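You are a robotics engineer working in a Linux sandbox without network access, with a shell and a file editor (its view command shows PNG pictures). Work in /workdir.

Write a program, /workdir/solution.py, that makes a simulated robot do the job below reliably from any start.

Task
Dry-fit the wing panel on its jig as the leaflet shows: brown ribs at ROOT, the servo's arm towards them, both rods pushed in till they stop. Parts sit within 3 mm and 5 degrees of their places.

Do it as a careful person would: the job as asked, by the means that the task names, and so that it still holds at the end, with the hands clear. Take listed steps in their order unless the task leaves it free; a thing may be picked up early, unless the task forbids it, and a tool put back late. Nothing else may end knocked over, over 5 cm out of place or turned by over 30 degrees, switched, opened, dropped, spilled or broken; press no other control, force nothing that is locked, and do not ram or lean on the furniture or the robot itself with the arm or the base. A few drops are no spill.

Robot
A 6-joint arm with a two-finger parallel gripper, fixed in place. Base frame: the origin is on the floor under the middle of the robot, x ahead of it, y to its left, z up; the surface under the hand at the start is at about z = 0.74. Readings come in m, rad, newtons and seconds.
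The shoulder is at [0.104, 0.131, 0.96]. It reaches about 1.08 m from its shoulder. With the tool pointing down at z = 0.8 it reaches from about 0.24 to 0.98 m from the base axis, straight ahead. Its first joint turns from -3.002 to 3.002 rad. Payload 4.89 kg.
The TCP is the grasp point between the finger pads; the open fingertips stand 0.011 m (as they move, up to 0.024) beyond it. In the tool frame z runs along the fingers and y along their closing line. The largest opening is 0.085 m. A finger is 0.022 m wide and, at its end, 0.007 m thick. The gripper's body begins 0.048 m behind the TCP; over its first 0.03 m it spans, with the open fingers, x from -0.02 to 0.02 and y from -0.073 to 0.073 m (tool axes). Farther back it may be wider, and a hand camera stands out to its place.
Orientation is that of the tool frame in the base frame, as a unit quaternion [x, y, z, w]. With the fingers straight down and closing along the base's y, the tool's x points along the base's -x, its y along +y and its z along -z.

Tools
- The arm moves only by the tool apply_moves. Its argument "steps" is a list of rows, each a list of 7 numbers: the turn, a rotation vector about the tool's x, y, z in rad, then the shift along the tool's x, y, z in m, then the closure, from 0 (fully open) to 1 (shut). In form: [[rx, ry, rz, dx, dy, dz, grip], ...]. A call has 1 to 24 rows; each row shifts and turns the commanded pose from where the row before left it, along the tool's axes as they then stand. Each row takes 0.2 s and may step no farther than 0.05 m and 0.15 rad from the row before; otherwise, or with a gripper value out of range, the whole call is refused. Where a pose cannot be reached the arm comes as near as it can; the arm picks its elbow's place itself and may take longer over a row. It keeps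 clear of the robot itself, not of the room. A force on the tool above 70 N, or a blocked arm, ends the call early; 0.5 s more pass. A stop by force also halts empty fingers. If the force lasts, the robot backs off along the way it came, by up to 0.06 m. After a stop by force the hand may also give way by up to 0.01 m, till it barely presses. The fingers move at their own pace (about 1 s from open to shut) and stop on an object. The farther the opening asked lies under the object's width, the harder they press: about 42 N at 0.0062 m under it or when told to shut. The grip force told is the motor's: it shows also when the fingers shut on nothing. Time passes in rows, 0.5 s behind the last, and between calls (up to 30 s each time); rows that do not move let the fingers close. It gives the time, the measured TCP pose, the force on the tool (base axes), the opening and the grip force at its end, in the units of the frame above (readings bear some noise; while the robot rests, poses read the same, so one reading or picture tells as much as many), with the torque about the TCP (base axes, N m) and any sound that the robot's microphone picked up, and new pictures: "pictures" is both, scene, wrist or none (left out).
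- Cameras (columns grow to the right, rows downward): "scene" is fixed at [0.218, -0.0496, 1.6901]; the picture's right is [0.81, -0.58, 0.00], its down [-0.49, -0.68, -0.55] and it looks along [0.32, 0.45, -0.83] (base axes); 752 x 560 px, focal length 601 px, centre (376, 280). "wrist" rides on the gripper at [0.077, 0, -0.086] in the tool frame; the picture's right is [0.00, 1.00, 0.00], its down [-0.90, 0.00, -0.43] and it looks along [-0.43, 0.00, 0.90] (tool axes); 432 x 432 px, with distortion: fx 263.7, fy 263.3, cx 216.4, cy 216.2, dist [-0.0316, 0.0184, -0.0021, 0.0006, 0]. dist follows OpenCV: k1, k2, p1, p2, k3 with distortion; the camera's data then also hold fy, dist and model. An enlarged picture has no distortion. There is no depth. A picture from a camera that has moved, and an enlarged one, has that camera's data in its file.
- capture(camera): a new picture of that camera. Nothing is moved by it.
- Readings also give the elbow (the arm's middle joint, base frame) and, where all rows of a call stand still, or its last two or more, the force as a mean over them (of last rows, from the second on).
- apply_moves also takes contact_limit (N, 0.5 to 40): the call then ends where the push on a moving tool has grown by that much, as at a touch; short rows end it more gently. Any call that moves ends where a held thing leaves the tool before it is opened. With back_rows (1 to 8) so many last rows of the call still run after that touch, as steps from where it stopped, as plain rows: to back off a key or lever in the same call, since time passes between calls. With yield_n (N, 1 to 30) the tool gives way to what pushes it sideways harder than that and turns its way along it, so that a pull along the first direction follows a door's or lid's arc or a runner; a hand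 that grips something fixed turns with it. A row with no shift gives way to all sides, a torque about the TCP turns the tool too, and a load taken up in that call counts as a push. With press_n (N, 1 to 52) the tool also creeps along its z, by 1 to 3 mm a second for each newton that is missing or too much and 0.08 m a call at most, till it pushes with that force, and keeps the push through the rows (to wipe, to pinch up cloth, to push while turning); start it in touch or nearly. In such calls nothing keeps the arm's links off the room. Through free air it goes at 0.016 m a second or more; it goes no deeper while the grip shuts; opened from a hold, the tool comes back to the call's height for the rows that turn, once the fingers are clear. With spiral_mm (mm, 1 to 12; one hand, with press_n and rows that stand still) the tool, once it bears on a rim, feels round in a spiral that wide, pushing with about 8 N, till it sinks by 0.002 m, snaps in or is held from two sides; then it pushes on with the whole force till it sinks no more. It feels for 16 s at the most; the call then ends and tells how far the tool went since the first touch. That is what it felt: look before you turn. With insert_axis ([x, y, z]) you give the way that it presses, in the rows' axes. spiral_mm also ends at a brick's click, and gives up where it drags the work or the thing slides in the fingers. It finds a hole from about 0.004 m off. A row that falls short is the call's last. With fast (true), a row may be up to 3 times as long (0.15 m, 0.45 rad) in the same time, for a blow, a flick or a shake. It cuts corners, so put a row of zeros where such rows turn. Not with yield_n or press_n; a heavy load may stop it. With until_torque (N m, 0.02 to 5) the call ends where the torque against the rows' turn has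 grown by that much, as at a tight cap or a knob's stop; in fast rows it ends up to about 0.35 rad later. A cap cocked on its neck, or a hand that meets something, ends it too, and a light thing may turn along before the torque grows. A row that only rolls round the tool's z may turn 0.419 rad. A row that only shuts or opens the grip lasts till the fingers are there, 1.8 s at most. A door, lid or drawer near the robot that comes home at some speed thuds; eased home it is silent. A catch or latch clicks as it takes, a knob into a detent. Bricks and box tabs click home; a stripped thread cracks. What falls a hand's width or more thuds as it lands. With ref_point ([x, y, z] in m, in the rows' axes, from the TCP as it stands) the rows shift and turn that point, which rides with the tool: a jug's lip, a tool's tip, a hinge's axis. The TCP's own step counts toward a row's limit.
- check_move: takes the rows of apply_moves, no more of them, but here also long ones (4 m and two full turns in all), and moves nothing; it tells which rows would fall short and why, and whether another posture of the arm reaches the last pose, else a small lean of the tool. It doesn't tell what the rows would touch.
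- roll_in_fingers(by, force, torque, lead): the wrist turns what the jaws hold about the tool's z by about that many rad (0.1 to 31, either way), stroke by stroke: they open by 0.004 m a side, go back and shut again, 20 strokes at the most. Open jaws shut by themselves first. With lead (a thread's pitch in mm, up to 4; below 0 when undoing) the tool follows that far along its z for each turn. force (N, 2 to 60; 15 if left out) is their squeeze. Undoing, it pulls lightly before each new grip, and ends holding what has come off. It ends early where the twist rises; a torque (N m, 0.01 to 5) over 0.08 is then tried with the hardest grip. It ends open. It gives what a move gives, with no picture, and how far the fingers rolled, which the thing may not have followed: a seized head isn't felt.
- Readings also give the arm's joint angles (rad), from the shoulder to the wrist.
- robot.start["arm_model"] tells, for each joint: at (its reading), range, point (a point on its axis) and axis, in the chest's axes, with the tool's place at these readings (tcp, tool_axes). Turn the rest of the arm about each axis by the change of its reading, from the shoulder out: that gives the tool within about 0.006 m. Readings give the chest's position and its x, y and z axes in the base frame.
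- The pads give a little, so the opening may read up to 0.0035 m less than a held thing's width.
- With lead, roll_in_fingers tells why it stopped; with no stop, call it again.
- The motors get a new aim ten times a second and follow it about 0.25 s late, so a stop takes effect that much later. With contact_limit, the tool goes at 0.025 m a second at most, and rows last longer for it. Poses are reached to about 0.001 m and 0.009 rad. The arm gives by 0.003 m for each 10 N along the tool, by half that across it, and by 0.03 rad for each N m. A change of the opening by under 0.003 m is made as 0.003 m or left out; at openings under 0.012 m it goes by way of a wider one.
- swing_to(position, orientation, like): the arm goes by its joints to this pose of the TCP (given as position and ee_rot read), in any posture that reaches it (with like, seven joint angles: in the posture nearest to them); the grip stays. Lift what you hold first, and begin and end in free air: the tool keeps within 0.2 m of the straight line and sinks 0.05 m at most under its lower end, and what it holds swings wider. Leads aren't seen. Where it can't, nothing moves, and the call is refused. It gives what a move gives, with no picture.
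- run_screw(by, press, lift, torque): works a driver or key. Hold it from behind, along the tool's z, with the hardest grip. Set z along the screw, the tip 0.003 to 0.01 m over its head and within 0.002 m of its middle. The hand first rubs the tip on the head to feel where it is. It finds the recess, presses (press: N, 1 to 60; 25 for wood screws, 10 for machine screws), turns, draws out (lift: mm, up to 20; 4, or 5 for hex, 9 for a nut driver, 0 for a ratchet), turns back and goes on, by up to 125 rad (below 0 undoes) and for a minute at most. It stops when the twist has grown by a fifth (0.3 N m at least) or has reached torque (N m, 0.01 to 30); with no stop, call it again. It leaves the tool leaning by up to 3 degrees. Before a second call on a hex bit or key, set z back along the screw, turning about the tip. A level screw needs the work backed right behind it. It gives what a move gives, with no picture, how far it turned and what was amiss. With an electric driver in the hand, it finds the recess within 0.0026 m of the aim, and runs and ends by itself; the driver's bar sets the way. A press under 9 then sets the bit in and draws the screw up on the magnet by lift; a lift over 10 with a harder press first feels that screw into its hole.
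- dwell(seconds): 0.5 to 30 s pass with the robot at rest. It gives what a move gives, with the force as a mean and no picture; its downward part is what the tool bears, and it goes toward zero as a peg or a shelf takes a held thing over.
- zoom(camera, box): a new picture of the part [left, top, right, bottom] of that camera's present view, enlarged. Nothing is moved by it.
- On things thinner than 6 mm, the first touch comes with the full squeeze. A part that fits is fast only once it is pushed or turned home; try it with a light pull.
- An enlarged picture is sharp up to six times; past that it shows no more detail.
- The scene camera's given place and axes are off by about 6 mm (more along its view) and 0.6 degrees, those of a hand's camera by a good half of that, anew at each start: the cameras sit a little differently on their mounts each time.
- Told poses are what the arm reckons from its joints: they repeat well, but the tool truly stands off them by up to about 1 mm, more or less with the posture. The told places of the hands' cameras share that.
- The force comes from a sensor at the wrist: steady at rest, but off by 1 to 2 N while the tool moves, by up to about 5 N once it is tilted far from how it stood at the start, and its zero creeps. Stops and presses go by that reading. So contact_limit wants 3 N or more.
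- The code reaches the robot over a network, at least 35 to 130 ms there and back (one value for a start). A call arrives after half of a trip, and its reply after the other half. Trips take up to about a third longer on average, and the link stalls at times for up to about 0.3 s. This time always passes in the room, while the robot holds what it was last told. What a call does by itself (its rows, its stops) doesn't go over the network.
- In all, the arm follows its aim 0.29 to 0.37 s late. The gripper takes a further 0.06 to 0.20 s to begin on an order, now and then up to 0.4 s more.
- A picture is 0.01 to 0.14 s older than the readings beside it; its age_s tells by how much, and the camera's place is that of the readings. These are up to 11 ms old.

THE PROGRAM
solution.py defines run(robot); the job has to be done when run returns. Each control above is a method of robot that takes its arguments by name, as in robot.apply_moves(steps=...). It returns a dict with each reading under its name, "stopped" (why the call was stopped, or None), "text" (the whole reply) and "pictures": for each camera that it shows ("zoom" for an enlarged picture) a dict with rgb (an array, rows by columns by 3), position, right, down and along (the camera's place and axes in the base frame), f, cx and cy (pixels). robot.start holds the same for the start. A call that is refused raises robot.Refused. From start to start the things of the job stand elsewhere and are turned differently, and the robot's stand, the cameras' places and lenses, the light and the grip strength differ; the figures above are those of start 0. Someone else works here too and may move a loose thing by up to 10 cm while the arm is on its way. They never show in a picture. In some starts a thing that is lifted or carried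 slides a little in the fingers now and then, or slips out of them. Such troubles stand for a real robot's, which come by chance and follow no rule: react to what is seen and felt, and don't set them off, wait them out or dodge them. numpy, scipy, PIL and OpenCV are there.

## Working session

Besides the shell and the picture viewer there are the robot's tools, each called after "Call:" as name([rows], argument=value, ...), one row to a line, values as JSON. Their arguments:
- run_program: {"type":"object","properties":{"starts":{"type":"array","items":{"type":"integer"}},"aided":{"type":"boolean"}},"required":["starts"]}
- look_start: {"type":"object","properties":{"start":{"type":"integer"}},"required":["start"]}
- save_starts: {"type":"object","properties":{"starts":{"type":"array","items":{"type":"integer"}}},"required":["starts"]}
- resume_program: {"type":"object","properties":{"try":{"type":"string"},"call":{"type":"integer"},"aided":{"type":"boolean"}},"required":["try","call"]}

Start 0 reads:
time_s: 0.0
position: [0.6194, -0.0456, 1.0119]
ee_rot: [-0.002, 1.0, 0.0, 0.001]
force: [0.0, 0.0, 0.0]
wrist_torque: [0.0, 0.0, 0.0]
finger_gap: 0.0852
grip_force: 0.0
joint angles: [-0.323, 0.173, 0.0, 1.723, 1.895, 1.571, -0.326]
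elbow: [0.1319, -0.0169, 1.3791]
chest position: [0.0001, -0.0, 0.96]
chest axes: [[1.0, 0.0, 0.0], [0.0, 1.0, 0.0], [0.0, 0.0, 1.0]]
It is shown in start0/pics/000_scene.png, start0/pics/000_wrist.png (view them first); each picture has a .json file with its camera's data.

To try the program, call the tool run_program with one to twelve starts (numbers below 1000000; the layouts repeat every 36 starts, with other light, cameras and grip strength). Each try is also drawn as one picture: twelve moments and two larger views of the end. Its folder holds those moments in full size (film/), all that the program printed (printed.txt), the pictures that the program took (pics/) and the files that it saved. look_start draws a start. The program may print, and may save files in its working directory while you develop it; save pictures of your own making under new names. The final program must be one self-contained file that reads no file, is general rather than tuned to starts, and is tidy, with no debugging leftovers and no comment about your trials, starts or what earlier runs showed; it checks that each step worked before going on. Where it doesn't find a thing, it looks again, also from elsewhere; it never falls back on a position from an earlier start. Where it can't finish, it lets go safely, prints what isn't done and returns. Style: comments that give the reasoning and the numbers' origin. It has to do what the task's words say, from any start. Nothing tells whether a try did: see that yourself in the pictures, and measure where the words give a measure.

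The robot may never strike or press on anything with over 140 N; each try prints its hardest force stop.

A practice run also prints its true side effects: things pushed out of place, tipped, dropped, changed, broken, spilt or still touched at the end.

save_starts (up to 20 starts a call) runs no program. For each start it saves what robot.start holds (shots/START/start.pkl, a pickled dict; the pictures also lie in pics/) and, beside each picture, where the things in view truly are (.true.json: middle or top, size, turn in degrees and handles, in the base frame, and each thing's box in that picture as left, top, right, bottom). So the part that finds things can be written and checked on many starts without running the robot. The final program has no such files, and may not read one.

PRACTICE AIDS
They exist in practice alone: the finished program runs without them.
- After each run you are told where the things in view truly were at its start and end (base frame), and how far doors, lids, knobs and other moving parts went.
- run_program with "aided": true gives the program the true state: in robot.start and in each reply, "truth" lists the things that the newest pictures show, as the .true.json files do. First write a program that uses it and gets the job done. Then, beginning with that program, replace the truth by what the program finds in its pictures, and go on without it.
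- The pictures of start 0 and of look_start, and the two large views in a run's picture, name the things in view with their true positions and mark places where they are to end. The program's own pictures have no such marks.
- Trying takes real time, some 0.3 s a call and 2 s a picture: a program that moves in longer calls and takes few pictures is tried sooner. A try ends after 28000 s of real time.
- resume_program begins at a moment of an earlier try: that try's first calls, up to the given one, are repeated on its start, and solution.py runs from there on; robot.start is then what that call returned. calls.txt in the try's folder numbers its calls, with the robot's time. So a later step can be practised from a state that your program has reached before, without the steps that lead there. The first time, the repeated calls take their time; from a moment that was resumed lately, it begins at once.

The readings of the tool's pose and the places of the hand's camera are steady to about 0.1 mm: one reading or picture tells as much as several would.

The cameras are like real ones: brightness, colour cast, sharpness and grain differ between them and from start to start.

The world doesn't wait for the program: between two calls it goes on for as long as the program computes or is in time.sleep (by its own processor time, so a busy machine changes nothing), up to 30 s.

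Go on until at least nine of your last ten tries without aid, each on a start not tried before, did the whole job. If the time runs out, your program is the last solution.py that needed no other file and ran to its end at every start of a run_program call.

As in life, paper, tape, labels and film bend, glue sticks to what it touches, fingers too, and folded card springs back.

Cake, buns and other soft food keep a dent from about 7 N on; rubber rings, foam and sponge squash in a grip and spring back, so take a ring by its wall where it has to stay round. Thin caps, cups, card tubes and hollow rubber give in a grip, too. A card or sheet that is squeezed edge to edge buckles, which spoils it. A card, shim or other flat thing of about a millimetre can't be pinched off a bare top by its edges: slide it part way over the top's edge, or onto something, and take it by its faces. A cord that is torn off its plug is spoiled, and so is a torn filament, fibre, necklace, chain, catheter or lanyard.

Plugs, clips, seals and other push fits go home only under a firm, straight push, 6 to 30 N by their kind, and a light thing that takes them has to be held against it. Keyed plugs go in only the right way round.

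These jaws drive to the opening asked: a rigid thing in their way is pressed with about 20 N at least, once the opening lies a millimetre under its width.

```bash
cd /workdir; ls -laR . | head -50; cat start0/pics/*.json; nproc; free -g; python3 -c "import cv2, scipy, numpy; print(cv2.__version__, scipy.__version__, numpy.__version__)"
```

```text
.:
total 16
drwxr-xr-x  4 agent agent 4096 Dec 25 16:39 .
drwxr-xr-x 22 root  root  4096 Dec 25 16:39 ..
drwxr-xr-x  2 agent agent 4096 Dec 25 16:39 pics
drwxr-xr-x  3 agent agent 4096 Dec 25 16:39 start0

./pics:
total 8
drwxr-xr-x 2 agent agent 4096 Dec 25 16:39 .
drwxr-xr-x 4 agent agent 4096 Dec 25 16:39 ..

./start0:
total 12
drwxr-xr-x 3 agent agent 4096 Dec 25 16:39 .
drwxr-xr-x 4 agent agent 4096 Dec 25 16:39 ..
drwxr-xr-x 2 agent agent 4096 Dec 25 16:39 pics

./start0/pics:
total 908
drwxr-xr-x 2 agent agent   4096 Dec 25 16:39 .
drwxr-xr-x 3 agent agent   4096 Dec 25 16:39 ..
-rw-r--r-- 1 agent agent    198 Jan  1  1970 000_scene.json
-rw-r--r-- 1 agent agent 661663 Jan  1  1970 000_scene.png
-rw-r--r-- 1 agent agent    274 Jan  1  1970 000_wrist.json
-rw-r--r-- 1 agent agent 247415 Jan  1  1970 000_wrist.png
{"position": [0.218, -0.0496, 1.6901], "right": [0.8124, -0.5831, 0.0], "down": [-0.4863, -0.6776, -0.5517], "along": [0.3217, 0.4482, -0.8341], "f": 600.8, "cx": 376.0, "cy": 280.0, "age_s": 0.093}{"position": [0.5426, -0.0463, 1.0975], "right": [-0.0043, 1.0, -0.0019], "down": [0.902, 0.0048, 0.4317], "along": [0.4317, 0.0002, -0.902], "f": 263.7, "cx": 216.4, "cy": 216.2, "fy": 263.3, "dist": [-0.0316, 0.0184, -0.0021, 0.0006, 0], "model": "radial", "age_s": 0.032}2
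               total        used        free      shared  buff/cache   available
Mem:               3           0           3           0           0           3
Swap:              0           0           0
4.12.0 1.16.1 2.3.5
```

View /workdir/start0/pics/000_scene.png

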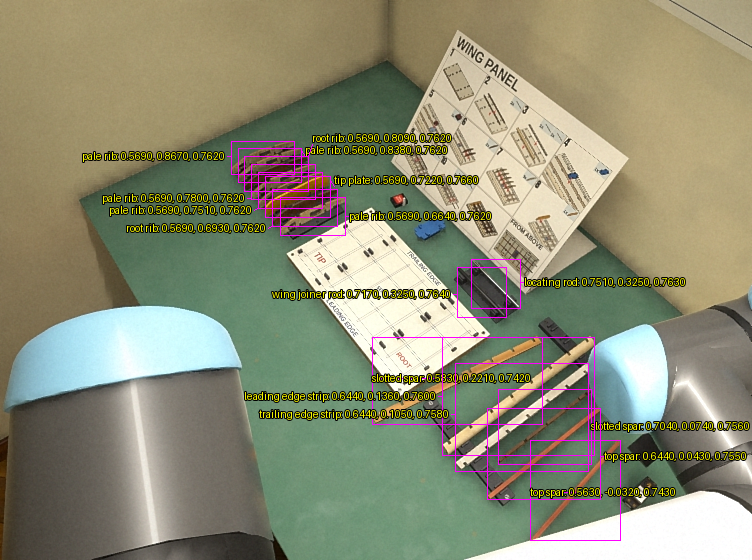

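View /workdir/start0/pics/000_wrist.png

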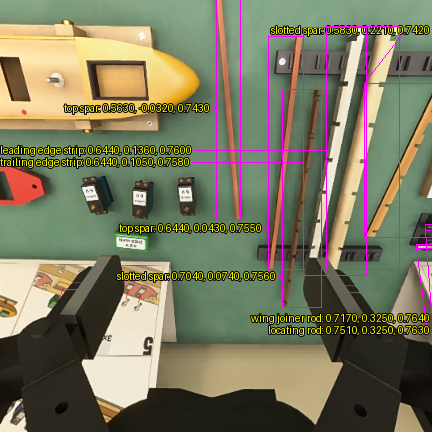

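Call:
save_starts(starts=[0,1,2,3,4,5,6,7,8,9,10,11,12,13,14,15,16,17])

```text
shots/0: start.pkl, pics/000_scene.true.json, pics/000_wrist.true.json
shots/1: start.pkl, pics/000_scene.true.json, pics/000_wrist.true.json
shots/2: start.pkl, pics/000_scene.true.json, pics/000_wrist.true.json
shots/3: start.pkl, pics/000_scene.true.json, pics/000_wrist.true.json
shots/4: start.pkl, pics/000_scene.true.json, pics/000_wrist.true.json
shots/5: start.pkl, pics/000_scene.true.json, pics/000_wrist.true.json
shots/6: start.pkl, pics/000_scene.true.json, pics/000_wrist.true.json
shots/7: start.pkl, pics/000_scene.true.json, pics/000_wrist.true.json
shots/8: start.pkl, pics/000_scene.true.json, pics/000_wrist.true.json
shots/9: start.pkl, pics/000_scene.true.json, pics/000_wrist.true.json
shots/10: start.pkl, pics/000_scene.true.json, pics/000_wrist.true.json
shots/11: start.pkl, pics/000_scene.true.json, pics/000_wrist.true.json
shots/12: start.pkl, pics/000_scene.true.json, pics/000_wrist.true.json
shots/13: start.pkl, pics/000_scene.true.json, pics/000_wrist.true.json
shots/14: start.pkl, pics/000_scene.true.json, pics/000_wrist.true.json
shots/15: start.pkl, pics/000_scene.true.json, pics/000_wrist.true.json
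shots/16: start.pkl, pics/000_scene.true.json, pics/000_wrist.true.json
shots/17: start.pkl, pics/000_scene.true.json, pics/000_wrist.true.json
```

Call:
look_start(start=1)

```text
time_s: 0.0
position: [0.3806, 0.3308, 1.0512]
ee_rot: [0.0, 1.0, 0.0, 0.0]
force: [0.0, 0.0, 0.0]
wrist_torque: [0.0, 0.0, 0.0]
finger_gap: 0.0853
grip_force: 0.0
joint angles: [0.506, -0.096, 0.0, 1.899, 1.803, 1.571, 0.506]
elbow: [0.021, -0.0142, 1.3831]
chest position: [0.0001, -0.0001, 0.9601]
chest axes: [[1.0, 0.0, 0.0], [0.0, 1.0, 0.0], [0.0, 0.0, 1.0]]
pictures: runs/002_start1/pics/000_scene.png, runs/002_start1/pics/000_wrist.png
```

```bash
cd /workdir; cat shots/0/pics/000_scene.true.json; echo; cat shots/0/pics/000_wrist.true.json; python3 -c "
import pickle
d=pickle.load(open('shots/0/start.pkl','rb'))
for k,v in d.items():
    if k!='pictures': print(k,v)
print(d['pictures']['wrist'].keys())
"
```

```text
{"time_s": 0.0, "things": [{"name": "tip plate", "centre": [0.569, 0.722, 0.766], "size": [0.004, 0.151, 0.036], "yaw": -90.0, "tilt": 0, "foot_top_z": [0.748, 0.784], "box": [265, 176, 330, 217]}, {"name": "pale rib", "centre": [0.569, 0.867, 0.762], "size": [0.004, 0.151, 0.028], "yaw": -90.0, "tilt": 0, "foot_top_z": [0.748, 0.776], "box": [231, 141, 294, 174]}, {"name": "pale rib", "centre": [0.569, 0.838, 0.762], "size": [0.004, 0.151, 0.028], "yaw": -90.0, "tilt": 0, "foot_top_z": [0.748, 0.776], "box": [238, 148, 301, 182]}, {"name": "pale rib", "centre": [0.569, 0.78, 0.762], "size": [0.004, 0.151, 0.028], "yaw": -90.0, "tilt": 0, "foot_top_z": [0.748, 0.776], "box": [251, 164, 315, 199]}, {"name": "pale rib", "centre": [0.569, 0.751, 0.762], "size": [0.004, 0.151, 0.028], "yaw": -90.0, "tilt": 0, "foot_top_z": [0.748, 0.776], "box": [258, 172, 322, 208]}, {"name":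 "pale rib", "centre": [0.569, 0.664, 0.762], "size": [0.004, 0.151, 0.028], "yaw": -90.0, "tilt": 0, "foot_top_z": [0.748, 0.776], "box": [280, 197, 345, 235]}, {"name": "root rib", "centre": [0.569, 0.809, 0.762], "size": [0.004, 0.151, 0.028], "yaw": -90.0, "tilt": 0, "foot_top_z": [0.748, 0.776], "box": [244, 156, 308, 191]}, {"name": "root rib", "centre": [0.569, 0.693, 0.762], "size": [0.004, 0.151, 0.028], "yaw": -90.0, "tilt": 0, "foot_top_z": [0.748, 0.776], "box": [272, 189, 337, 226]}, {"name": "slotted spar", "centre": [0.583, 0.221, 0.742], "size": [0.328, 0.004, 0.014], "yaw": -9.0, "tilt": 90, "foot_top_z": [0.74, 0.744], "box": [372, 337, 542, 424]}, {"name": "slotted spar", "centre": [0.704, 0.074, 0.756], "size": [0.328, 0.004, 0.014], "yaw": -1.0, "tilt": 3, "foot_top_z": [0.74, 0.772], "box": [498, 389, 591, 464]}, {"name": "leading edge strip", "centre": [0.644, 0.136, 0.76], "size": [0.328, 0.014, 0.016], "yaw": 0.0, "tilt": 0, "foot_top_z": [0.752, 0.768], "box": [442, 337, 594, 455]}, {"name": "trailing edge strip", "centre": [0.644, 0.105, 0.758], "size": [0.328, 0.013, 0.012], "yaw": 0.0, "tilt": 0, "foot_top_z": [0.752, 0.763], "box": [455, 363, 588, 471]}, {"name": "top spar", "centre": [0.563, -0.032, 0.743], "size": [0.312, 0.006, 0.006], "yaw": -173.0, "tilt": 0, "foot_top_z": [0.74, 0.746], "box": [530, 440, 620, 540]}, {"name": "top spar", "centre": [0.644, 0.043, 0.755], "size": [0.312, 0.006, 0.006], "yaw": 0.0, "tilt": 0, "foot_top_z": [0.752, 0.758], "box": [487, 408, 600, 499]}, {"name": "wing joiner rod", "centre": [0.717, 0.325, 0.764], "size": [0.13, 0.008, 0.008], "yaw": -90.0, "tilt": 7, "foot_top_z": [0.76, 0.768], "box": [457, 267, 506, 317]}, {"name": "locating rod", "centre": [0.751, 0.325, 0.763], "size": [0.13, 0.006, 0.006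], "yaw": -90.0, "tilt": 7, "foot_top_z": [0.76, 0.766], "box": [471, 259, 520, 308]}]}
{"time_s": 0.0, "things": [{"name": "tip plate", "centre": [0.569, 0.722, 0.766], "size": [0.004, 0.151, 0.036], "yaw": -90.0, "tilt": 0, "foot_top_z": [0.748, 0.784]}, {"name": "pale rib", "centre": [0.569, 0.867, 0.762], "size": [0.004, 0.151, 0.028], "yaw": -90.0, "tilt": 0, "foot_top_z": [0.748, 0.776]}, {"name": "pale rib", "centre": [0.569, 0.838, 0.762], "size": [0.004, 0.151, 0.028], "yaw": -90.0, "tilt": 0, "foot_top_z": [0.748, 0.776]}, {"name": "pale rib", "centre": [0.569, 0.78, 0.762], "size": [0.004, 0.151, 0.028], "yaw": -90.0, "tilt": 0, "foot_top_z": [0.748, 0.776]}, {"name": "pale rib", "centre": [0.569, 0.751, 0.762], "size": [0.004, 0.151, 0.028], "yaw": -90.0, "tilt": 0, "foot_top_z": [0.748, 0.776]}, {"name": "pale rib", "centre": [0.569, 0.664, 0.762], "size": [0.004, 0.151, 0.028], "yaw": -90.0, "tilt": 0, "foot_top_z": [0.748, 0.776]}, {"name": "root rib", "centre": [0.569, 0.809, 0.762], "size": [0.004, 0.151, 0.028], "yaw": -90.0, "tilt": 0, "foot_top_z": [0.748, 0.776]}, {"name": "root rib", "centre": [0.569, 0.693, 0.762], "size": [0.004, 0.151, 0.028], "yaw": -90.0, "tilt": 0, "foot_top_z": [0.748, 0.776]}, {"name": "slotted spar", "centre": [0.583, 0.221, 0.742], "size": [0.328, 0.004, 0.014], "yaw": -9.0, "tilt": 90, "foot_top_z": [0.74, 0.744], "box": [364, 83, 437, 237]}, {"name": "slotted spar", "centre": [0.704, 0.074, 0.756], "size": [0.328, 0.004, 0.014], "yaw": -1.0, "tilt": 3, "foot_top_z": [0.74, 0.772], "box": [282, 89, 321, 307]}, {"name": "leading edge strip", "centre": [0.644, 0.136, 0.76], "size": [0.328, 0.014, 0.016], "yaw": 0.0, "tilt": 0, "foot_top_z": [0.752, 0.768], "box": [326, 26, 399, 269]}, {"name": "trailing edge strip", "centre":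 [0.644, 0.105, 0.758], "size": [0.328, 0.013, 0.012], "yaw": 0.0, "tilt": 0, "foot_top_z": [0.752, 0.763], "box": [303, 27, 366, 275]}, {"name": "top spar", "centre": [0.563, -0.032, 0.743], "size": [0.312, 0.006, 0.006], "yaw": -173.0, "tilt": 0, "foot_top_z": [0.74, 0.746], "box": [216, -5, 240, 219]}, {"name": "top spar", "centre": [0.644, 0.043, 0.755], "size": [0.312, 0.006, 0.006], "yaw": 0.0, "tilt": 0, "foot_top_z": [0.752, 0.758], "box": [268, 36, 303, 269]}, {"name": "wing joiner rod", "centre": [0.717, 0.325, 0.764], "size": [0.13, 0.008, 0.008], "yaw": -90.0, "tilt": 7, "foot_top_z": [0.76, 0.768], "box": [425, 224, 437, 230]}, {"name": "locating rod", "centre": [0.751, 0.325, 0.763], "size": [0.13, 0.006, 0.006], "yaw": -90.0, "tilt": 7, "foot_top_z": [0.76, 0.766], "box": [416, 244, 437, 248]}]}stopped None
text time_s: 0.0
position: [0.6194, -0.0456, 1.0119]
ee_rot: [-0.002, 1.0, 0.0, 0.001]
force: [0.0, 0.0, 0.0]
wrist_torque: [0.0, 0.0, 0.0]
finger_gap: 0.0852
grip_force: 0.0
joint angles: [-0.323, 0.173, 0.0, 1.723, 1.895, 1.571, -0.326]
elbow: [0.1319, -0.0169, 1.3791]
chest position: [0.0001, -0.0, 0.96]
chest axes: [[1.0, 0.0, 0.0], [0.0, 1.0, 0.0], [0.0, 0.0, 1.0]]
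time_s 0.0
position [0.6194, -0.0456, 1.0119]
ee_rot [-0.002, 1.0, 0.0, 0.001]
force [0.0, 0.0, 0.0]
wrist_torque [0.0, 0.0, 0.0]
finger_gap 0.0852
grip_force 0.0
joint angles [-0.323, 0.173, 0.0, 1.723, 1.895, 1.571, -0.326]
elbow [0.1319, -0.0169, 1.3791]
chest position [0.0001, -0.0, 0.96]
chest axes [[1.0, 0.0, 0.0], [0.0, 1.0, 0.0], [0.0, 0.0, 1.0]]
arm_model {'at': [-0.32271, 0.17314, 0.0, 1.72212, 1.8963, 1.57097, -0.32585], 'range': [[-2.96706, 2.96706], [-1.65806, 1.95477], [0.0, 0.0], [0.03491, 2.86234], [-1.15192, 4.76475], [-2.96706, 2.96706], [-3.05433, 3.05433]], 'point': [[0.06, 0.0, 0.0], [0.1038, 0.1309, 0.0], [0.1038, 0.1309, 0.0], [0.1317, -0.0166, 0.4186], [0.484, -0.1344, 0.2937], [0.5243, -0.014, 0.2937], [0.6192, -0.0457, 0.1938]], 'axis': [[0.0, 0.0, 1.0], [0.3171, 0.9484, 0.0], [0.0, 0.0, 0.0], [0.3171, 0.9484, 0.0], [-0.3171, -0.9484, 0.0], [-0.9484, 0.3171, -0.0011], [0.001, -0.0006, -1.0]], 'slides': [False, False, False, False, False, False, False], 'tcp': [0.6194, -0.0458, 0.0518], 'tool_axes': [[-1.0, -0.0032, -0.001], [-0.0032, 1.0, -0.0006], [0.001, -0.0006, -1.0]]}
dict_keys(['position', 'right', 'down', 'along', 'f', 'cx', 'cy', 'fy', 'dist', 'model', 'age_s', 'rgb'])
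```

View /workdir/runs/002_start1/pics/000_scene.png

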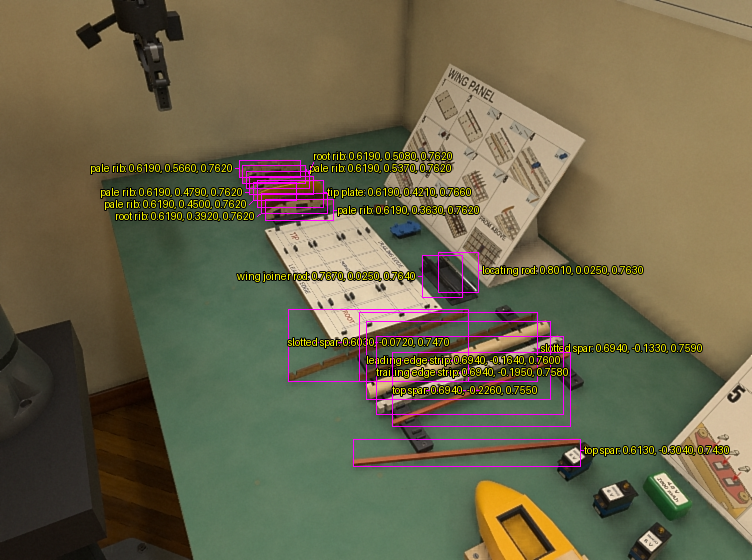

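View /workdir/runs/002_start1/pics/000_wrist.png

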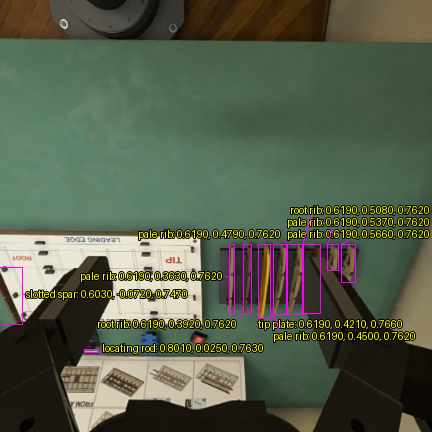

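```bash
cd /workdir; cat > solution.py <<'E'
import numpy as np
from PIL import Image
def run(robot):
    for i,b in enumerate([[390,20,640,300],[430,25,550,135],[500,70,630,190],[390,90,510,210],[460,140,590,300],[280,195,500,400],[220,130,360,245],[375,180,530,330],[360,310,640,550]]):
        r=robot.zoom(camera='scene',box=b)
        print(r['text'], r['pictures']['zoom']['rgb'].shape)
E
python3 - <<'E'
import pickle,numpy as np,json
from PIL import Image
ims=[pickle.load(open(f'shots/{i}/start.pkl','rb'))['pictures']['scene']['rgb'] for i in range(18)]
for k in range(3):
    a=ims[k*6:k*6+6]
    Image.fromarray(np.vstack([np.hstack(a[0:2]),np.hstack(a[2:4]),np.hstack(a[4:6])])).save(f'/tmp/m{k}.png')
for i in range(18):
    d=pickle.load(open(f'shots/{i}/start.pkl','rb'))
    print(i,d['position'],d['chest position'],d['pictures']['scene']['position'])
    for t in json.load(open(f'shots/{i}/pics/000_scene.true.json'))['things']:
        if 'rib' in t['name']: continue
        print('   ',t['name'],t['centre'],t['yaw'],t['tilt'],t['foot_top_z'])
E
```

```text
0 [0.6194, -0.0456, 1.0119] [0.0001, -0.0, 0.96] [ 0.218  -0.0496  1.6901]
    tip plate [0.569, 0.722, 0.766] -90.0 0 [0.748, 0.784]
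    slotted spar [0.583, 0.221, 0.742] -9.0 90 [0.74, 0.744]
    slotted spar [0.704, 0.074, 0.756] -1.0 3 [0.74, 0.772]
    leading edge strip [0.644, 0.136, 0.76] 0.0 0 [0.752, 0.768]
    trailing edge strip [0.644, 0.105, 0.758] 0.0 0 [0.752, 0.763]
    top spar [0.563, -0.032, 0.743] -173.0 0 [0.74, 0.746]
    top spar [0.644, 0.043, 0.755] 0.0 0 [0.752, 0.758]
    wing joiner rod [0.717, 0.325, 0.764] -90.0 7 [0.76, 0.768]
    locating rod [0.751, 0.325, 0.763] -90.0 7 [0.76, 0.766]
1 [0.3806, 0.3308, 1.0512] [0.0001, -0.0001, 0.9601] [ 0.2794 -0.6613  1.4083]
    tip plate [0.619, 0.421, 0.766] -90.0 0 [0.748, 0.784]
    slotted spar [0.603, -0.072, 0.747] 2.0 0 [0.74, 0.754]
    slotted spar [0.694, -0.133, 0.759] 0.0 0 [0.752, 0.766]
    leading edge strip [0.694, -0.164, 0.76] 0.0 0 [0.752, 0.768]
    trailing edge strip [0.694, -0.195, 0.758] 0.0 0 [0.752, 0.763]
    top spar [0.694, -0.226, 0.755] 0.0 0 [0.752, 0.758]
    top spar [0.613, -0.304, 0.743] 161.0 0 [0.74, 0.746]
    wing joiner rod [0.767, 0.025, 0.764] -90.0 7 [0.76, 0.768]
    locating rod [0.801, 0.025, 0.763] -90.0 7 [0.76, 0.766]
2 [0.3484, 0.5147, 1.0093] [0.0, 0.0, 0.9599] [ 0.2855 -0.2368  1.6657]
    tip plate [0.569, 0.671, 0.766] -90.0 0 [0.748, 0.784]
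    slotted spar [0.577, 0.151, 0.756] -5.0 3 [0.74, 0.772]
    slotted spar [0.555, 0.191, 0.747] -1.0 0 [0.74, 0.754]
    leading edge strip [0.644, 0.086, 0.76] 0.0 0 [0.752, 0.768]
    trailing edge strip [0.793, -0.053, 0.746] -174.0 0 [0.74, 0.752]
    top spar [0.644, 0.024, 0.755] 0.0 0 [0.752, 0.758]
    top spar [0.644, -0.007, 0.755] 0.0 0 [0.752, 0.758]
    wing joiner rod [0.717, 0.275, 0.764] -90.0 7 [0.76, 0.768]
    locating rod [0.751, 0.275, 0.763] -90.0 7 [0.76, 0.766]
3 [0.5901, 0.1542, 1.0683] [-0.0001, -0.0001, 0.96] [-0.0426 -0.2837  1.1837]
    tip plate [0.569, 0.721, 0.766] -90.0 0 [0.748, 0.784]
    slotted spar [0.603, 0.217, 0.755] -174.0 3 [0.74, 0.77]
    slotted spar [0.644, 0.167, 0.759] 0.0 0 [0.752, 0.766]
    leading edge strip [0.644, 0.136, 0.76] 0.0 0 [0.752, 0.768]
    trailing edge strip [0.644, 0.105, 0.758] 0.0 0 [0.752, 0.763]
    top spar [0.644, 0.074, 0.755] 0.0 0 [0.752, 0.758]
    top spar [0.491, -0.011, 0.743] -168.0 0 [0.74, 0.746]
    wing joiner rod [0.717, 0.325, 0.764] -90.0 7 [0.76, 0.768]
    locating rod [0.751, 0.325, 0.763] -90.0 7 [0.76, 0.766]
4 [0.5371, 0.2907, 1.0543] [-0.0, 0.0003, 0.96] [ 0.0885 -0.3046  1.541 ]
    tip plate [0.569, 0.571, 0.766] -90.0 0 [0.748, 0.784]
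    slotted spar [0.644, 0.048, 0.759] 0.0 0 [0.752, 0.766]
    slotted spar [0.507, 0.09, 0.747] -178.0 0 [0.74, 0.754]
    leading edge strip [0.644, -0.014, 0.76] 0.0 0 [0.752, 0.768]
    trailing edge strip [0.644, -0.045, 0.758] 0.0 0 [0.752, 0.763]
    top spar [0.591, -0.163, 0.743] -171.0 0 [0.74, 0.746]
    top spar [0.573, -0.109, 0.752] -2.0 3 [0.74, 0.764]
    wing joiner rod [0.717, 0.175, 0.764] -90.0 7 [0.76, 0.768]
    locating rod [0.751, 0.175, 0.763] -90.0 7 [0.76, 0.766]
5 [0.5577, 0.0562, 1.0423] [0.0, 0.0002, 0.96] [0.1069 0.787  1.6517]
    tip plate [0.569, 0.671, 0.766] -90.0 0 [0.748, 0.784]
    slotted spar [0.63, 0.162, 0.759] -1.0 0 [0.752, 0.766]
    slotted spar [0.644, 0.117, 0.759] 0.0 0 [0.752, 0.766]
    leading edge strip [0.644, 0.086, 0.76] 0.0 0 [0.752, 0.768]
    trailing edge strip [0.644, 0.055, 0.758] 0.0 0 [0.752, 0.763]
    top spar [0.617, 0.029, 0.755] -178.0 0 [0.752, 0.758]
    top spar [0.569, -0.054, 0.743] 166.0 0 [0.74, 0.746]
    wing joiner rod [0.717, 0.275, 0.764] -90.0 7 [0.76, 0.768]
    locating rod [0.751, 0.275, 0.763] -90.0 7 [0.76, 0.766]
6 [0.2368, 0.4825, 1.0365] [-0.0001, 0.0001, 0.96] [ 0.1765 -0.1298  1.7101]
    tip plate [0.569, 0.671, 0.766] -90.0 0 [0.748, 0.784]
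    slotted spar [0.644, 0.172, 0.747] 1.0 0 [0.74, 0.754]
    slotted spar [0.64, 0.129, 0.759] -1.0 0 [0.752, 0.766]
    leading edge strip [0.644, 0.086, 0.76] 0.0 0 [0.752, 0.768]
    trailing edge strip [0.644, 0.055, 0.758] 0.0 0 [0.752, 0.763]
    top spar [0.644, 0.024, 0.755] 0.0 0 [0.752, 0.758]
    top spar [0.799, -0.033, 0.743] 2.0 0 [0.74, 0.746]
    wing joiner rod [0.717, 0.275, 0.764] -90.0 7 [0.76, 0.768]
    locating rod [0.751, 0.275, 0.763] -90.0 7 [0.76, 0.766]
7 [0.4271, 0.4852, 1.0668] [-0.0001, 0.0001, 0.9601] [-0.1064 -0.5989  1.6045]
    tip plate [0.569, 0.622, 0.766] -90.0 0 [0.748, 0.784]
    slotted spar [0.583, 0.119, 0.756] 2.0 3 [0.74, 0.772]
    slotted spar [0.589, -0.111, 0.747] -12.0 0 [0.74, 0.754]
    leading edge strip [0.644, 0.036, 0.76] 0.0 0 [0.752, 0.768]
    trailing edge strip [0.644, 0.005, 0.758] 0.0 0 [0.752, 0.763]
    top spar [0.644, -0.026, 0.755] 0.0 0 [0.752, 0.758]
    top spar [0.644, -0.057, 0.755] 0.0 0 [0.752, 0.758]
    wing joiner rod [0.717, 0.225, 0.764] -90.0 7 [0.76, 0.768]
    locating rod [0.751, 0.225, 0.763] -90.0 7 [0.76, 0.766]
8 [0.6174, 0.1091, 1.0111] [0.0001, 0.0001, 0.9599] [ 0.0242 -0.7454  1.3493]
    tip plate [0.569, 0.622, 0.766] -90.0 0 [0.748, 0.784]
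    slotted spar [0.798, 0.109, 0.758] -7.0 4 [0.74, 0.777]
    slotted spar [0.644, 0.067, 0.759] 0.0 0 [0.752, 0.766]
    leading edge strip [0.644, 0.036, 0.76] 0.0 0 [0.752, 0.768]
    trailing edge strip [0.644, 0.005, 0.758] 0.0 0 [0.752, 0.763]
    top spar [0.571, -0.054, 0.752] -177.0 3 [0.74, 0.764]
    top spar [0.569, -0.095, 0.743] -4.0 0 [0.74, 0.746]
    wing joiner rod [0.717, 0.225, 0.764] -90.0 7 [0.76, 0.768]
    locating rod [0.751, 0.225, 0.763] -90.0 7 [0.76, 0.766]
9 [0.1366, 0.4298, 1.0633] [-0.0, 0.0, 0.9598] [ 0.066  -0.2669  1.551 ]
    tip plate [0.569, 0.672, 0.766] -90.0 0 [0.748, 0.784]
    slotted spar [0.633, 0.169, 0.754] 3.0 3 [0.74, 0.768]
    slotted spar [0.642, 0.13, 0.759] 0.0 0 [0.752, 0.766]
    leading edge strip [0.644, 0.086, 0.76] 0.0 0 [0.752, 0.768]
    trailing edge strip [0.644, 0.055, 0.758] 0.0 0 [0.752, 0.763]
    top spar [0.644, 0.024, 0.755] 0.0 0 [0.752, 0.758]
    top spar [0.571, -0.048, 0.743] 7.0 0 [0.74, 0.746]
    wing joiner rod [0.717, 0.275, 0.764] -90.0 7 [0.76, 0.768]
    locating rod [0.751, 0.275, 0.763] -90.0 7 [0.76, 0.766]
10 [0.5536, 0.0856, 1.0854] [-0.0001, 0.0001, 0.9601] [ 0.0338 -0.2409  1.3692]
    tip plate [0.569, 0.672, 0.766] -90.0 0 [0.748, 0.784]
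    slotted spar [0.659, 0.134, 0.759] 1.0 0 [0.752, 0.766]
    slotted spar [0.724, 0.175, 0.747] 0.0 0 [0.74, 0.754]
    leading edge strip [0.644, 0.086, 0.76] 0.0 0 [0.752, 0.768]
    trailing edge strip [0.644, 0.055, 0.758] 0.0 0 [0.752, 0.763]
    top spar [0.643, 0.011, 0.755] -1.0 0 [0.752, 0.758]
    top spar [0.596, -0.067, 0.743] -1.0 0 [0.74, 0.746]
    wing joiner rod [0.717, 0.275, 0.764] -90.0 7 [0.76, 0.768]
    locating rod [0.751, 0.275, 0.763] -90.0 7 [0.76, 0.766]
11 [0.5294, 0.1844, 1.0715] [-0.0, 0.0, 0.9602] [ 0.1937 -0.3586  1.5051]
    tip plate [0.569, 0.671, 0.766] -90.0 0 [0.748, 0.784]
    slotted spar [0.653, 0.182, 0.747] 1.0 0 [0.74, 0.754]
    slotted spar [0.644, 0.125, 0.759] -3.0 0 [0.752, 0.766]
    leading edge strip [0.644, 0.086, 0.76] 0.0 0 [0.752, 0.768]
    trailing edge strip [0.644, 0.055, 0.758] 0.0 0 [0.752, 0.763]
    top spar [0.725, -0.079, 0.743] 175.0 0 [0.74, 0.746]
    top spar [0.647, -0.011, 0.755] 9.0 0 [0.752, 0.758]
    wing joiner rod [0.717, 0.275, 0.764] -90.0 7 [0.76, 0.768]
    locating rod [0.751, 0.275, 0.763] -90.0 7 [0.76, 0.766]
12 [0.1391, 0.4902, 1.0269] [-0.0, 0.0001, 0.96] [ 0.2161 -0.5023  1.4563]
    tip plate [0.569, 0.671, 0.766] -90.0 0 [0.748, 0.784]
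    slotted spar [0.646, 0.175, 0.747] 1.0 0 [0.74, 0.754]
    slotted spar [0.654, 0.135, 0.759] -2.0 0 [0.752, 0.766]
    leading edge strip [0.644, 0.086, 0.76] 0.0 0 [0.752, 0.768]
    trailing edge strip [0.644, 0.055, 0.758] 0.0 0 [0.752, 0.763]
    top spar [0.673, -0.078, 0.743] 9.0 0 [0.74, 0.746]
    top spar [0.643, -0.007, 0.755] -5.0 0 [0.752, 0.758]
    wing joiner rod [0.717, 0.275, 0.764] -90.0 7 [0.76, 0.768]
    locating rod [0.751, 0.275, 0.763] -90.0 7 [0.76, 0.766]
13 [0.5077, 0.1553, 1.0883] [-0.0, 0.0001, 0.9602] [0.3133 0.6696 1.8156]
    tip plate [0.569, 0.671, 0.766] -90.0 0 [0.748, 0.784]
    slotted spar [0.652, 0.161, 0.759] 1.0 0 [0.752, 0.766]
    slotted spar [0.637, 0.137, 0.759] 1.0 0 [0.752, 0.766]
    leading edge strip [0.644, 0.086, 0.76] 0.0 0 [0.752, 0.768]
    trailing edge strip [0.644, 0.055, 0.758] 0.0 0 [0.752, 0.763]
    top spar [0.644, 0.024, 0.755] 0.0 0 [0.752, 0.758]
    top spar [0.649, -0.04, 0.743] 177.0 0 [0.74, 0.746]
    wing joiner rod [0.717, 0.275, 0.764] -90.0 7 [0.76, 0.768]
    locating rod [0.751, 0.275, 0.763] -90.0 7 [0.76, 0.766]
14 [0.3088, 0.5318, 1.0211] [0.0, 0.0001, 0.9602] [ 0.1154 -0.263   1.5392]
    tip plate [0.619, 0.672, 0.766] -90.0 0 [0.748, 0.784]
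    slotted spar [0.694, 0.148, 0.759] 0.0 0 [0.752, 0.766]
    slotted spar [0.694, 0.117, 0.759] 0.0 0 [0.752, 0.766]
    leading edge strip [0.694, 0.086, 0.76] 0.0 0 [0.752, 0.768]
    trailing edge strip [0.694, 0.055, 0.758] 0.0 0 [0.752, 0.763]
    top spar [0.673, -0.07, 0.743] 170.0 0 [0.74, 0.746]
    top spar [0.694, 0.018, 0.755] -3.0 0 [0.752, 0.758]
    wing joiner rod [0.767, 0.275, 0.764] -90.0 7 [0.76, 0.768]
    locating rod [0.801, 0.275, 0.763] -90.0 7 [0.76, 0.766]
15 [0.5474, 0.1195, 1.0015] [0.0001, 0.0, 0.9599] [0.1751 0.7998 1.7255]
    tip plate [0.569, 0.672, 0.766] -90.0 0 [0.748, 0.784]
    slotted spar [0.644, 0.148, 0.759] 0.0 0 [0.752, 0.766]
    slotted spar [0.644, 0.117, 0.759] 0.0 0 [0.752, 0.766]
    leading edge strip [0.644, 0.086, 0.76] 0.0 0 [0.752, 0.768]
    trailing edge strip [0.644, 0.055, 0.758] 0.0 0 [0.752, 0.763]
    top spar [0.644, 0.024, 0.755] 0.0 0 [0.752, 0.758]
    top spar [0.729, -0.041, 0.752] -163.0 11 [0.74, 0.765]
    wing joiner rod [0.717, 0.275, 0.764] -90.0 7 [0.76, 0.768]
    locating rod [0.751, 0.275, 0.763] -90.0 7 [0.76, 0.766]
16 [0.2273, 0.4751, 1.0831] [0.0001, -0.0001, 0.96] [ 0.1345 -0.6569  1.8094]
    tip plate [0.569, 0.571, 0.766] -90.0 0 [0.748, 0.784]
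    slotted spar [0.593, 0.046, 0.755] 179.0 3 [0.74, 0.771]
    slotted spar [0.644, 0.017, 0.759] 0.0 0 [0.752, 0.766]
    leading edge strip [0.644, -0.014, 0.76] 0.0 0 [0.752, 0.768]
    trailing edge strip [0.652, -0.186, 0.746] 175.0 0 [0.74, 0.752]
    top spar [0.644, -0.076, 0.755] 0.0 0 [0.752, 0.758]
    top spar [0.76, -0.12, 0.755] -6.0 4 [0.74, 0.769]
    wing joiner rod [0.717, 0.175, 0.764] -90.0 7 [0.76, 0.768]
    locating rod [0.751, 0.175, 0.763] -90.0 7 [0.76, 0.766]
17 [0.2988, 0.3864, 1.0579] [0.0002, -0.0, 0.9598] [ 0.3502 -0.1653  1.6951]
    tip plate [0.569, 0.622, 0.766] -90.0 0 [0.748, 0.784]
    slotted spar [0.62, 0.137, 0.742] 3.0 90 [0.74, 0.744]
    slotted spar [0.644, 0.067, 0.759] 0.0 0 [0.752, 0.766]
    leading edge strip [0.644, 0.036, 0.76] 0.0 0 [0.752, 0.768]
    trailing edge strip [0.644, 0.005, 0.758] 0.0 0 [0.752, 0.763]
    top spar [0.644, -0.026, 0.755] 0.0 0 [0.752, 0.758]
    top spar [0.644, -0.057, 0.755] 0.0 0 [0.752, 0.758]
    wing joiner rod [0.717, 0.225, 0.764] -90.0 7 [0.76, 0.768]
    locating rod [0.751, 0.225, 0.763] -90.0 7 [0.76, 0.766]
```

Call:
run_program(starts=[0])

```text
start 0: the program ran to its end; ended at 1 s after 9 calls; force stops 0; side effects: none; picture: runs/003_start0/film.png
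truly, at the start (base frame, m): tip plate middle [0.569, 0.722, 0.766], turned -90.0 degrees; pale rib middle [0.569, 0.867, 0.762], turned -90.0 degrees; pale rib middle [0.569, 0.838, 0.762], turned -90.0 degrees; pale rib middle [0.569, 0.78, 0.762], turned -90.0 degrees; pale rib middle [0.569, 0.751, 0.762], turned -90.0 degrees; pale rib middle [0.569, 0.664, 0.762], turned -90.0 degrees; root rib middle [0.569, 0.809, 0.762], turned -90.0 degrees; root rib middle [0.569, 0.693, 0.762], turned -90.0 degrees; slotted spar middle [0.583, 0.221, 0.742], turned -9.0 degrees; slotted spar middle [0.704, 0.074, 0.756], turned -1.0 degrees; leading edge strip middle [0.644, 0.136, 0.76], turned 0.0 degrees; trailing edge strip middle [0.644, 0.105, 0.758], turned 0.0 degrees; top spar middle [0.563, -0.032, 0.743], turned -173.0 degrees; top spar middle [0.644, 0.043, 0.755], turned 0.0 degrees; wing joiner rod middle [0.717, 0.325, 0.764], turned -90.0 degrees; locating rod middle [0.751, 0.325, 0.763], turned -90.0 degrees
truly, at the end (base frame, m): tip plate middle [0.569, 0.722, 0.766], turned -90.0 degrees; pale rib middle [0.569, 0.867, 0.762], turned -90.0 degrees; pale rib middle [0.569, 0.838, 0.762], turned -90.0 degrees; pale rib middle [0.569, 0.78, 0.762], turned -90.0 degrees; pale rib middle [0.569, 0.751, 0.762], turned -90.0 degrees; pale rib middle [0.569, 0.664, 0.762], turned -90.0 degrees; root rib middle [0.569, 0.809, 0.762], turned -90.0 degrees; root rib middle [0.569, 0.693, 0.762], turned -90.0 degrees; slotted spar middle [0.583, 0.221, 0.742], turned -9.0 degrees; slotted spar middle [0.704, 0.074, 0.756], turned -1.0 degrees; leading edge strip middle [0.644, 0.136, 0.76], turned 0.0 degrees; trailing edge strip middle [0.644, 0.105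, 0.758], turned 0.0 degrees; top spar middle [0.563, -0.032, 0.743], turned -173.0 degrees; top spar middle [0.644, 0.043, 0.755], turned 0.0 degrees; wing joiner rod middle [0.717, 0.325, 0.764], turned -90.0 degrees; locating rod middle [0.751, 0.325, 0.763], turned -90.0 degrees
2.00 times; it has an f, cx and cy of its own (560, 752, 3)
5.09 times; it has an f, cx and cy of its own (560, 752, 3)
4.67 times; it has an f, cx and cy of its own (560, 752, 3)
4.67 times; it has an f, cx and cy of its own (560, 752, 3)
3.50 times; it has an f, cx and cy of its own (560, 752, 3)
2.73 times; it has an f, cx and cy of its own (560, 752, 3)
4.87 times; it has an f, cx and cy of its own (560, 752, 3)
3.73 times; it has an f, cx and cy of its own (560, 752, 3)
2.33 times; it has an f, cx and cy of its own (560, 752, 3)
```

```bash
cd /workdir; ls -R runs/003_start0; cat runs/003_start0/calls.txt
```

```text
runs/003_start0:
calls.txt
film
film.png
pics
printed.txt
solution.py

runs/003_start0/film:
00_0s.png
01_0s.png
02_0s.png
03_0s.png
04_0s.png
05_0s.png
06_1s.png
07_1s.png
08_1s.png
09_1s.png
10_1s.png
11_1s.png

runs/003_start0/pics:
000_scene.json
000_scene.png
000_wrist.json
000_wrist.png
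001_zoom.json
001_zoom.png
002_zoom.json
002_zoom.png
003_zoom.json
003_zoom.png
004_zoom.json
004_zoom.png
005_zoom.json
005_zoom.png
006_zoom.json
006_zoom.png
007_zoom.json
007_zoom.png
008_zoom.json
008_zoom.png
009_zoom.json
009_zoom.png
1 0.1 s zoom
2 0.1 s zoom
3 0.2 s zoom
4 0.3 s zoom
5 0.4 s zoom
6 0.5 s zoom
7 0.6 s zoom
8 0.6 s zoom
9 0.7 s zoom
```

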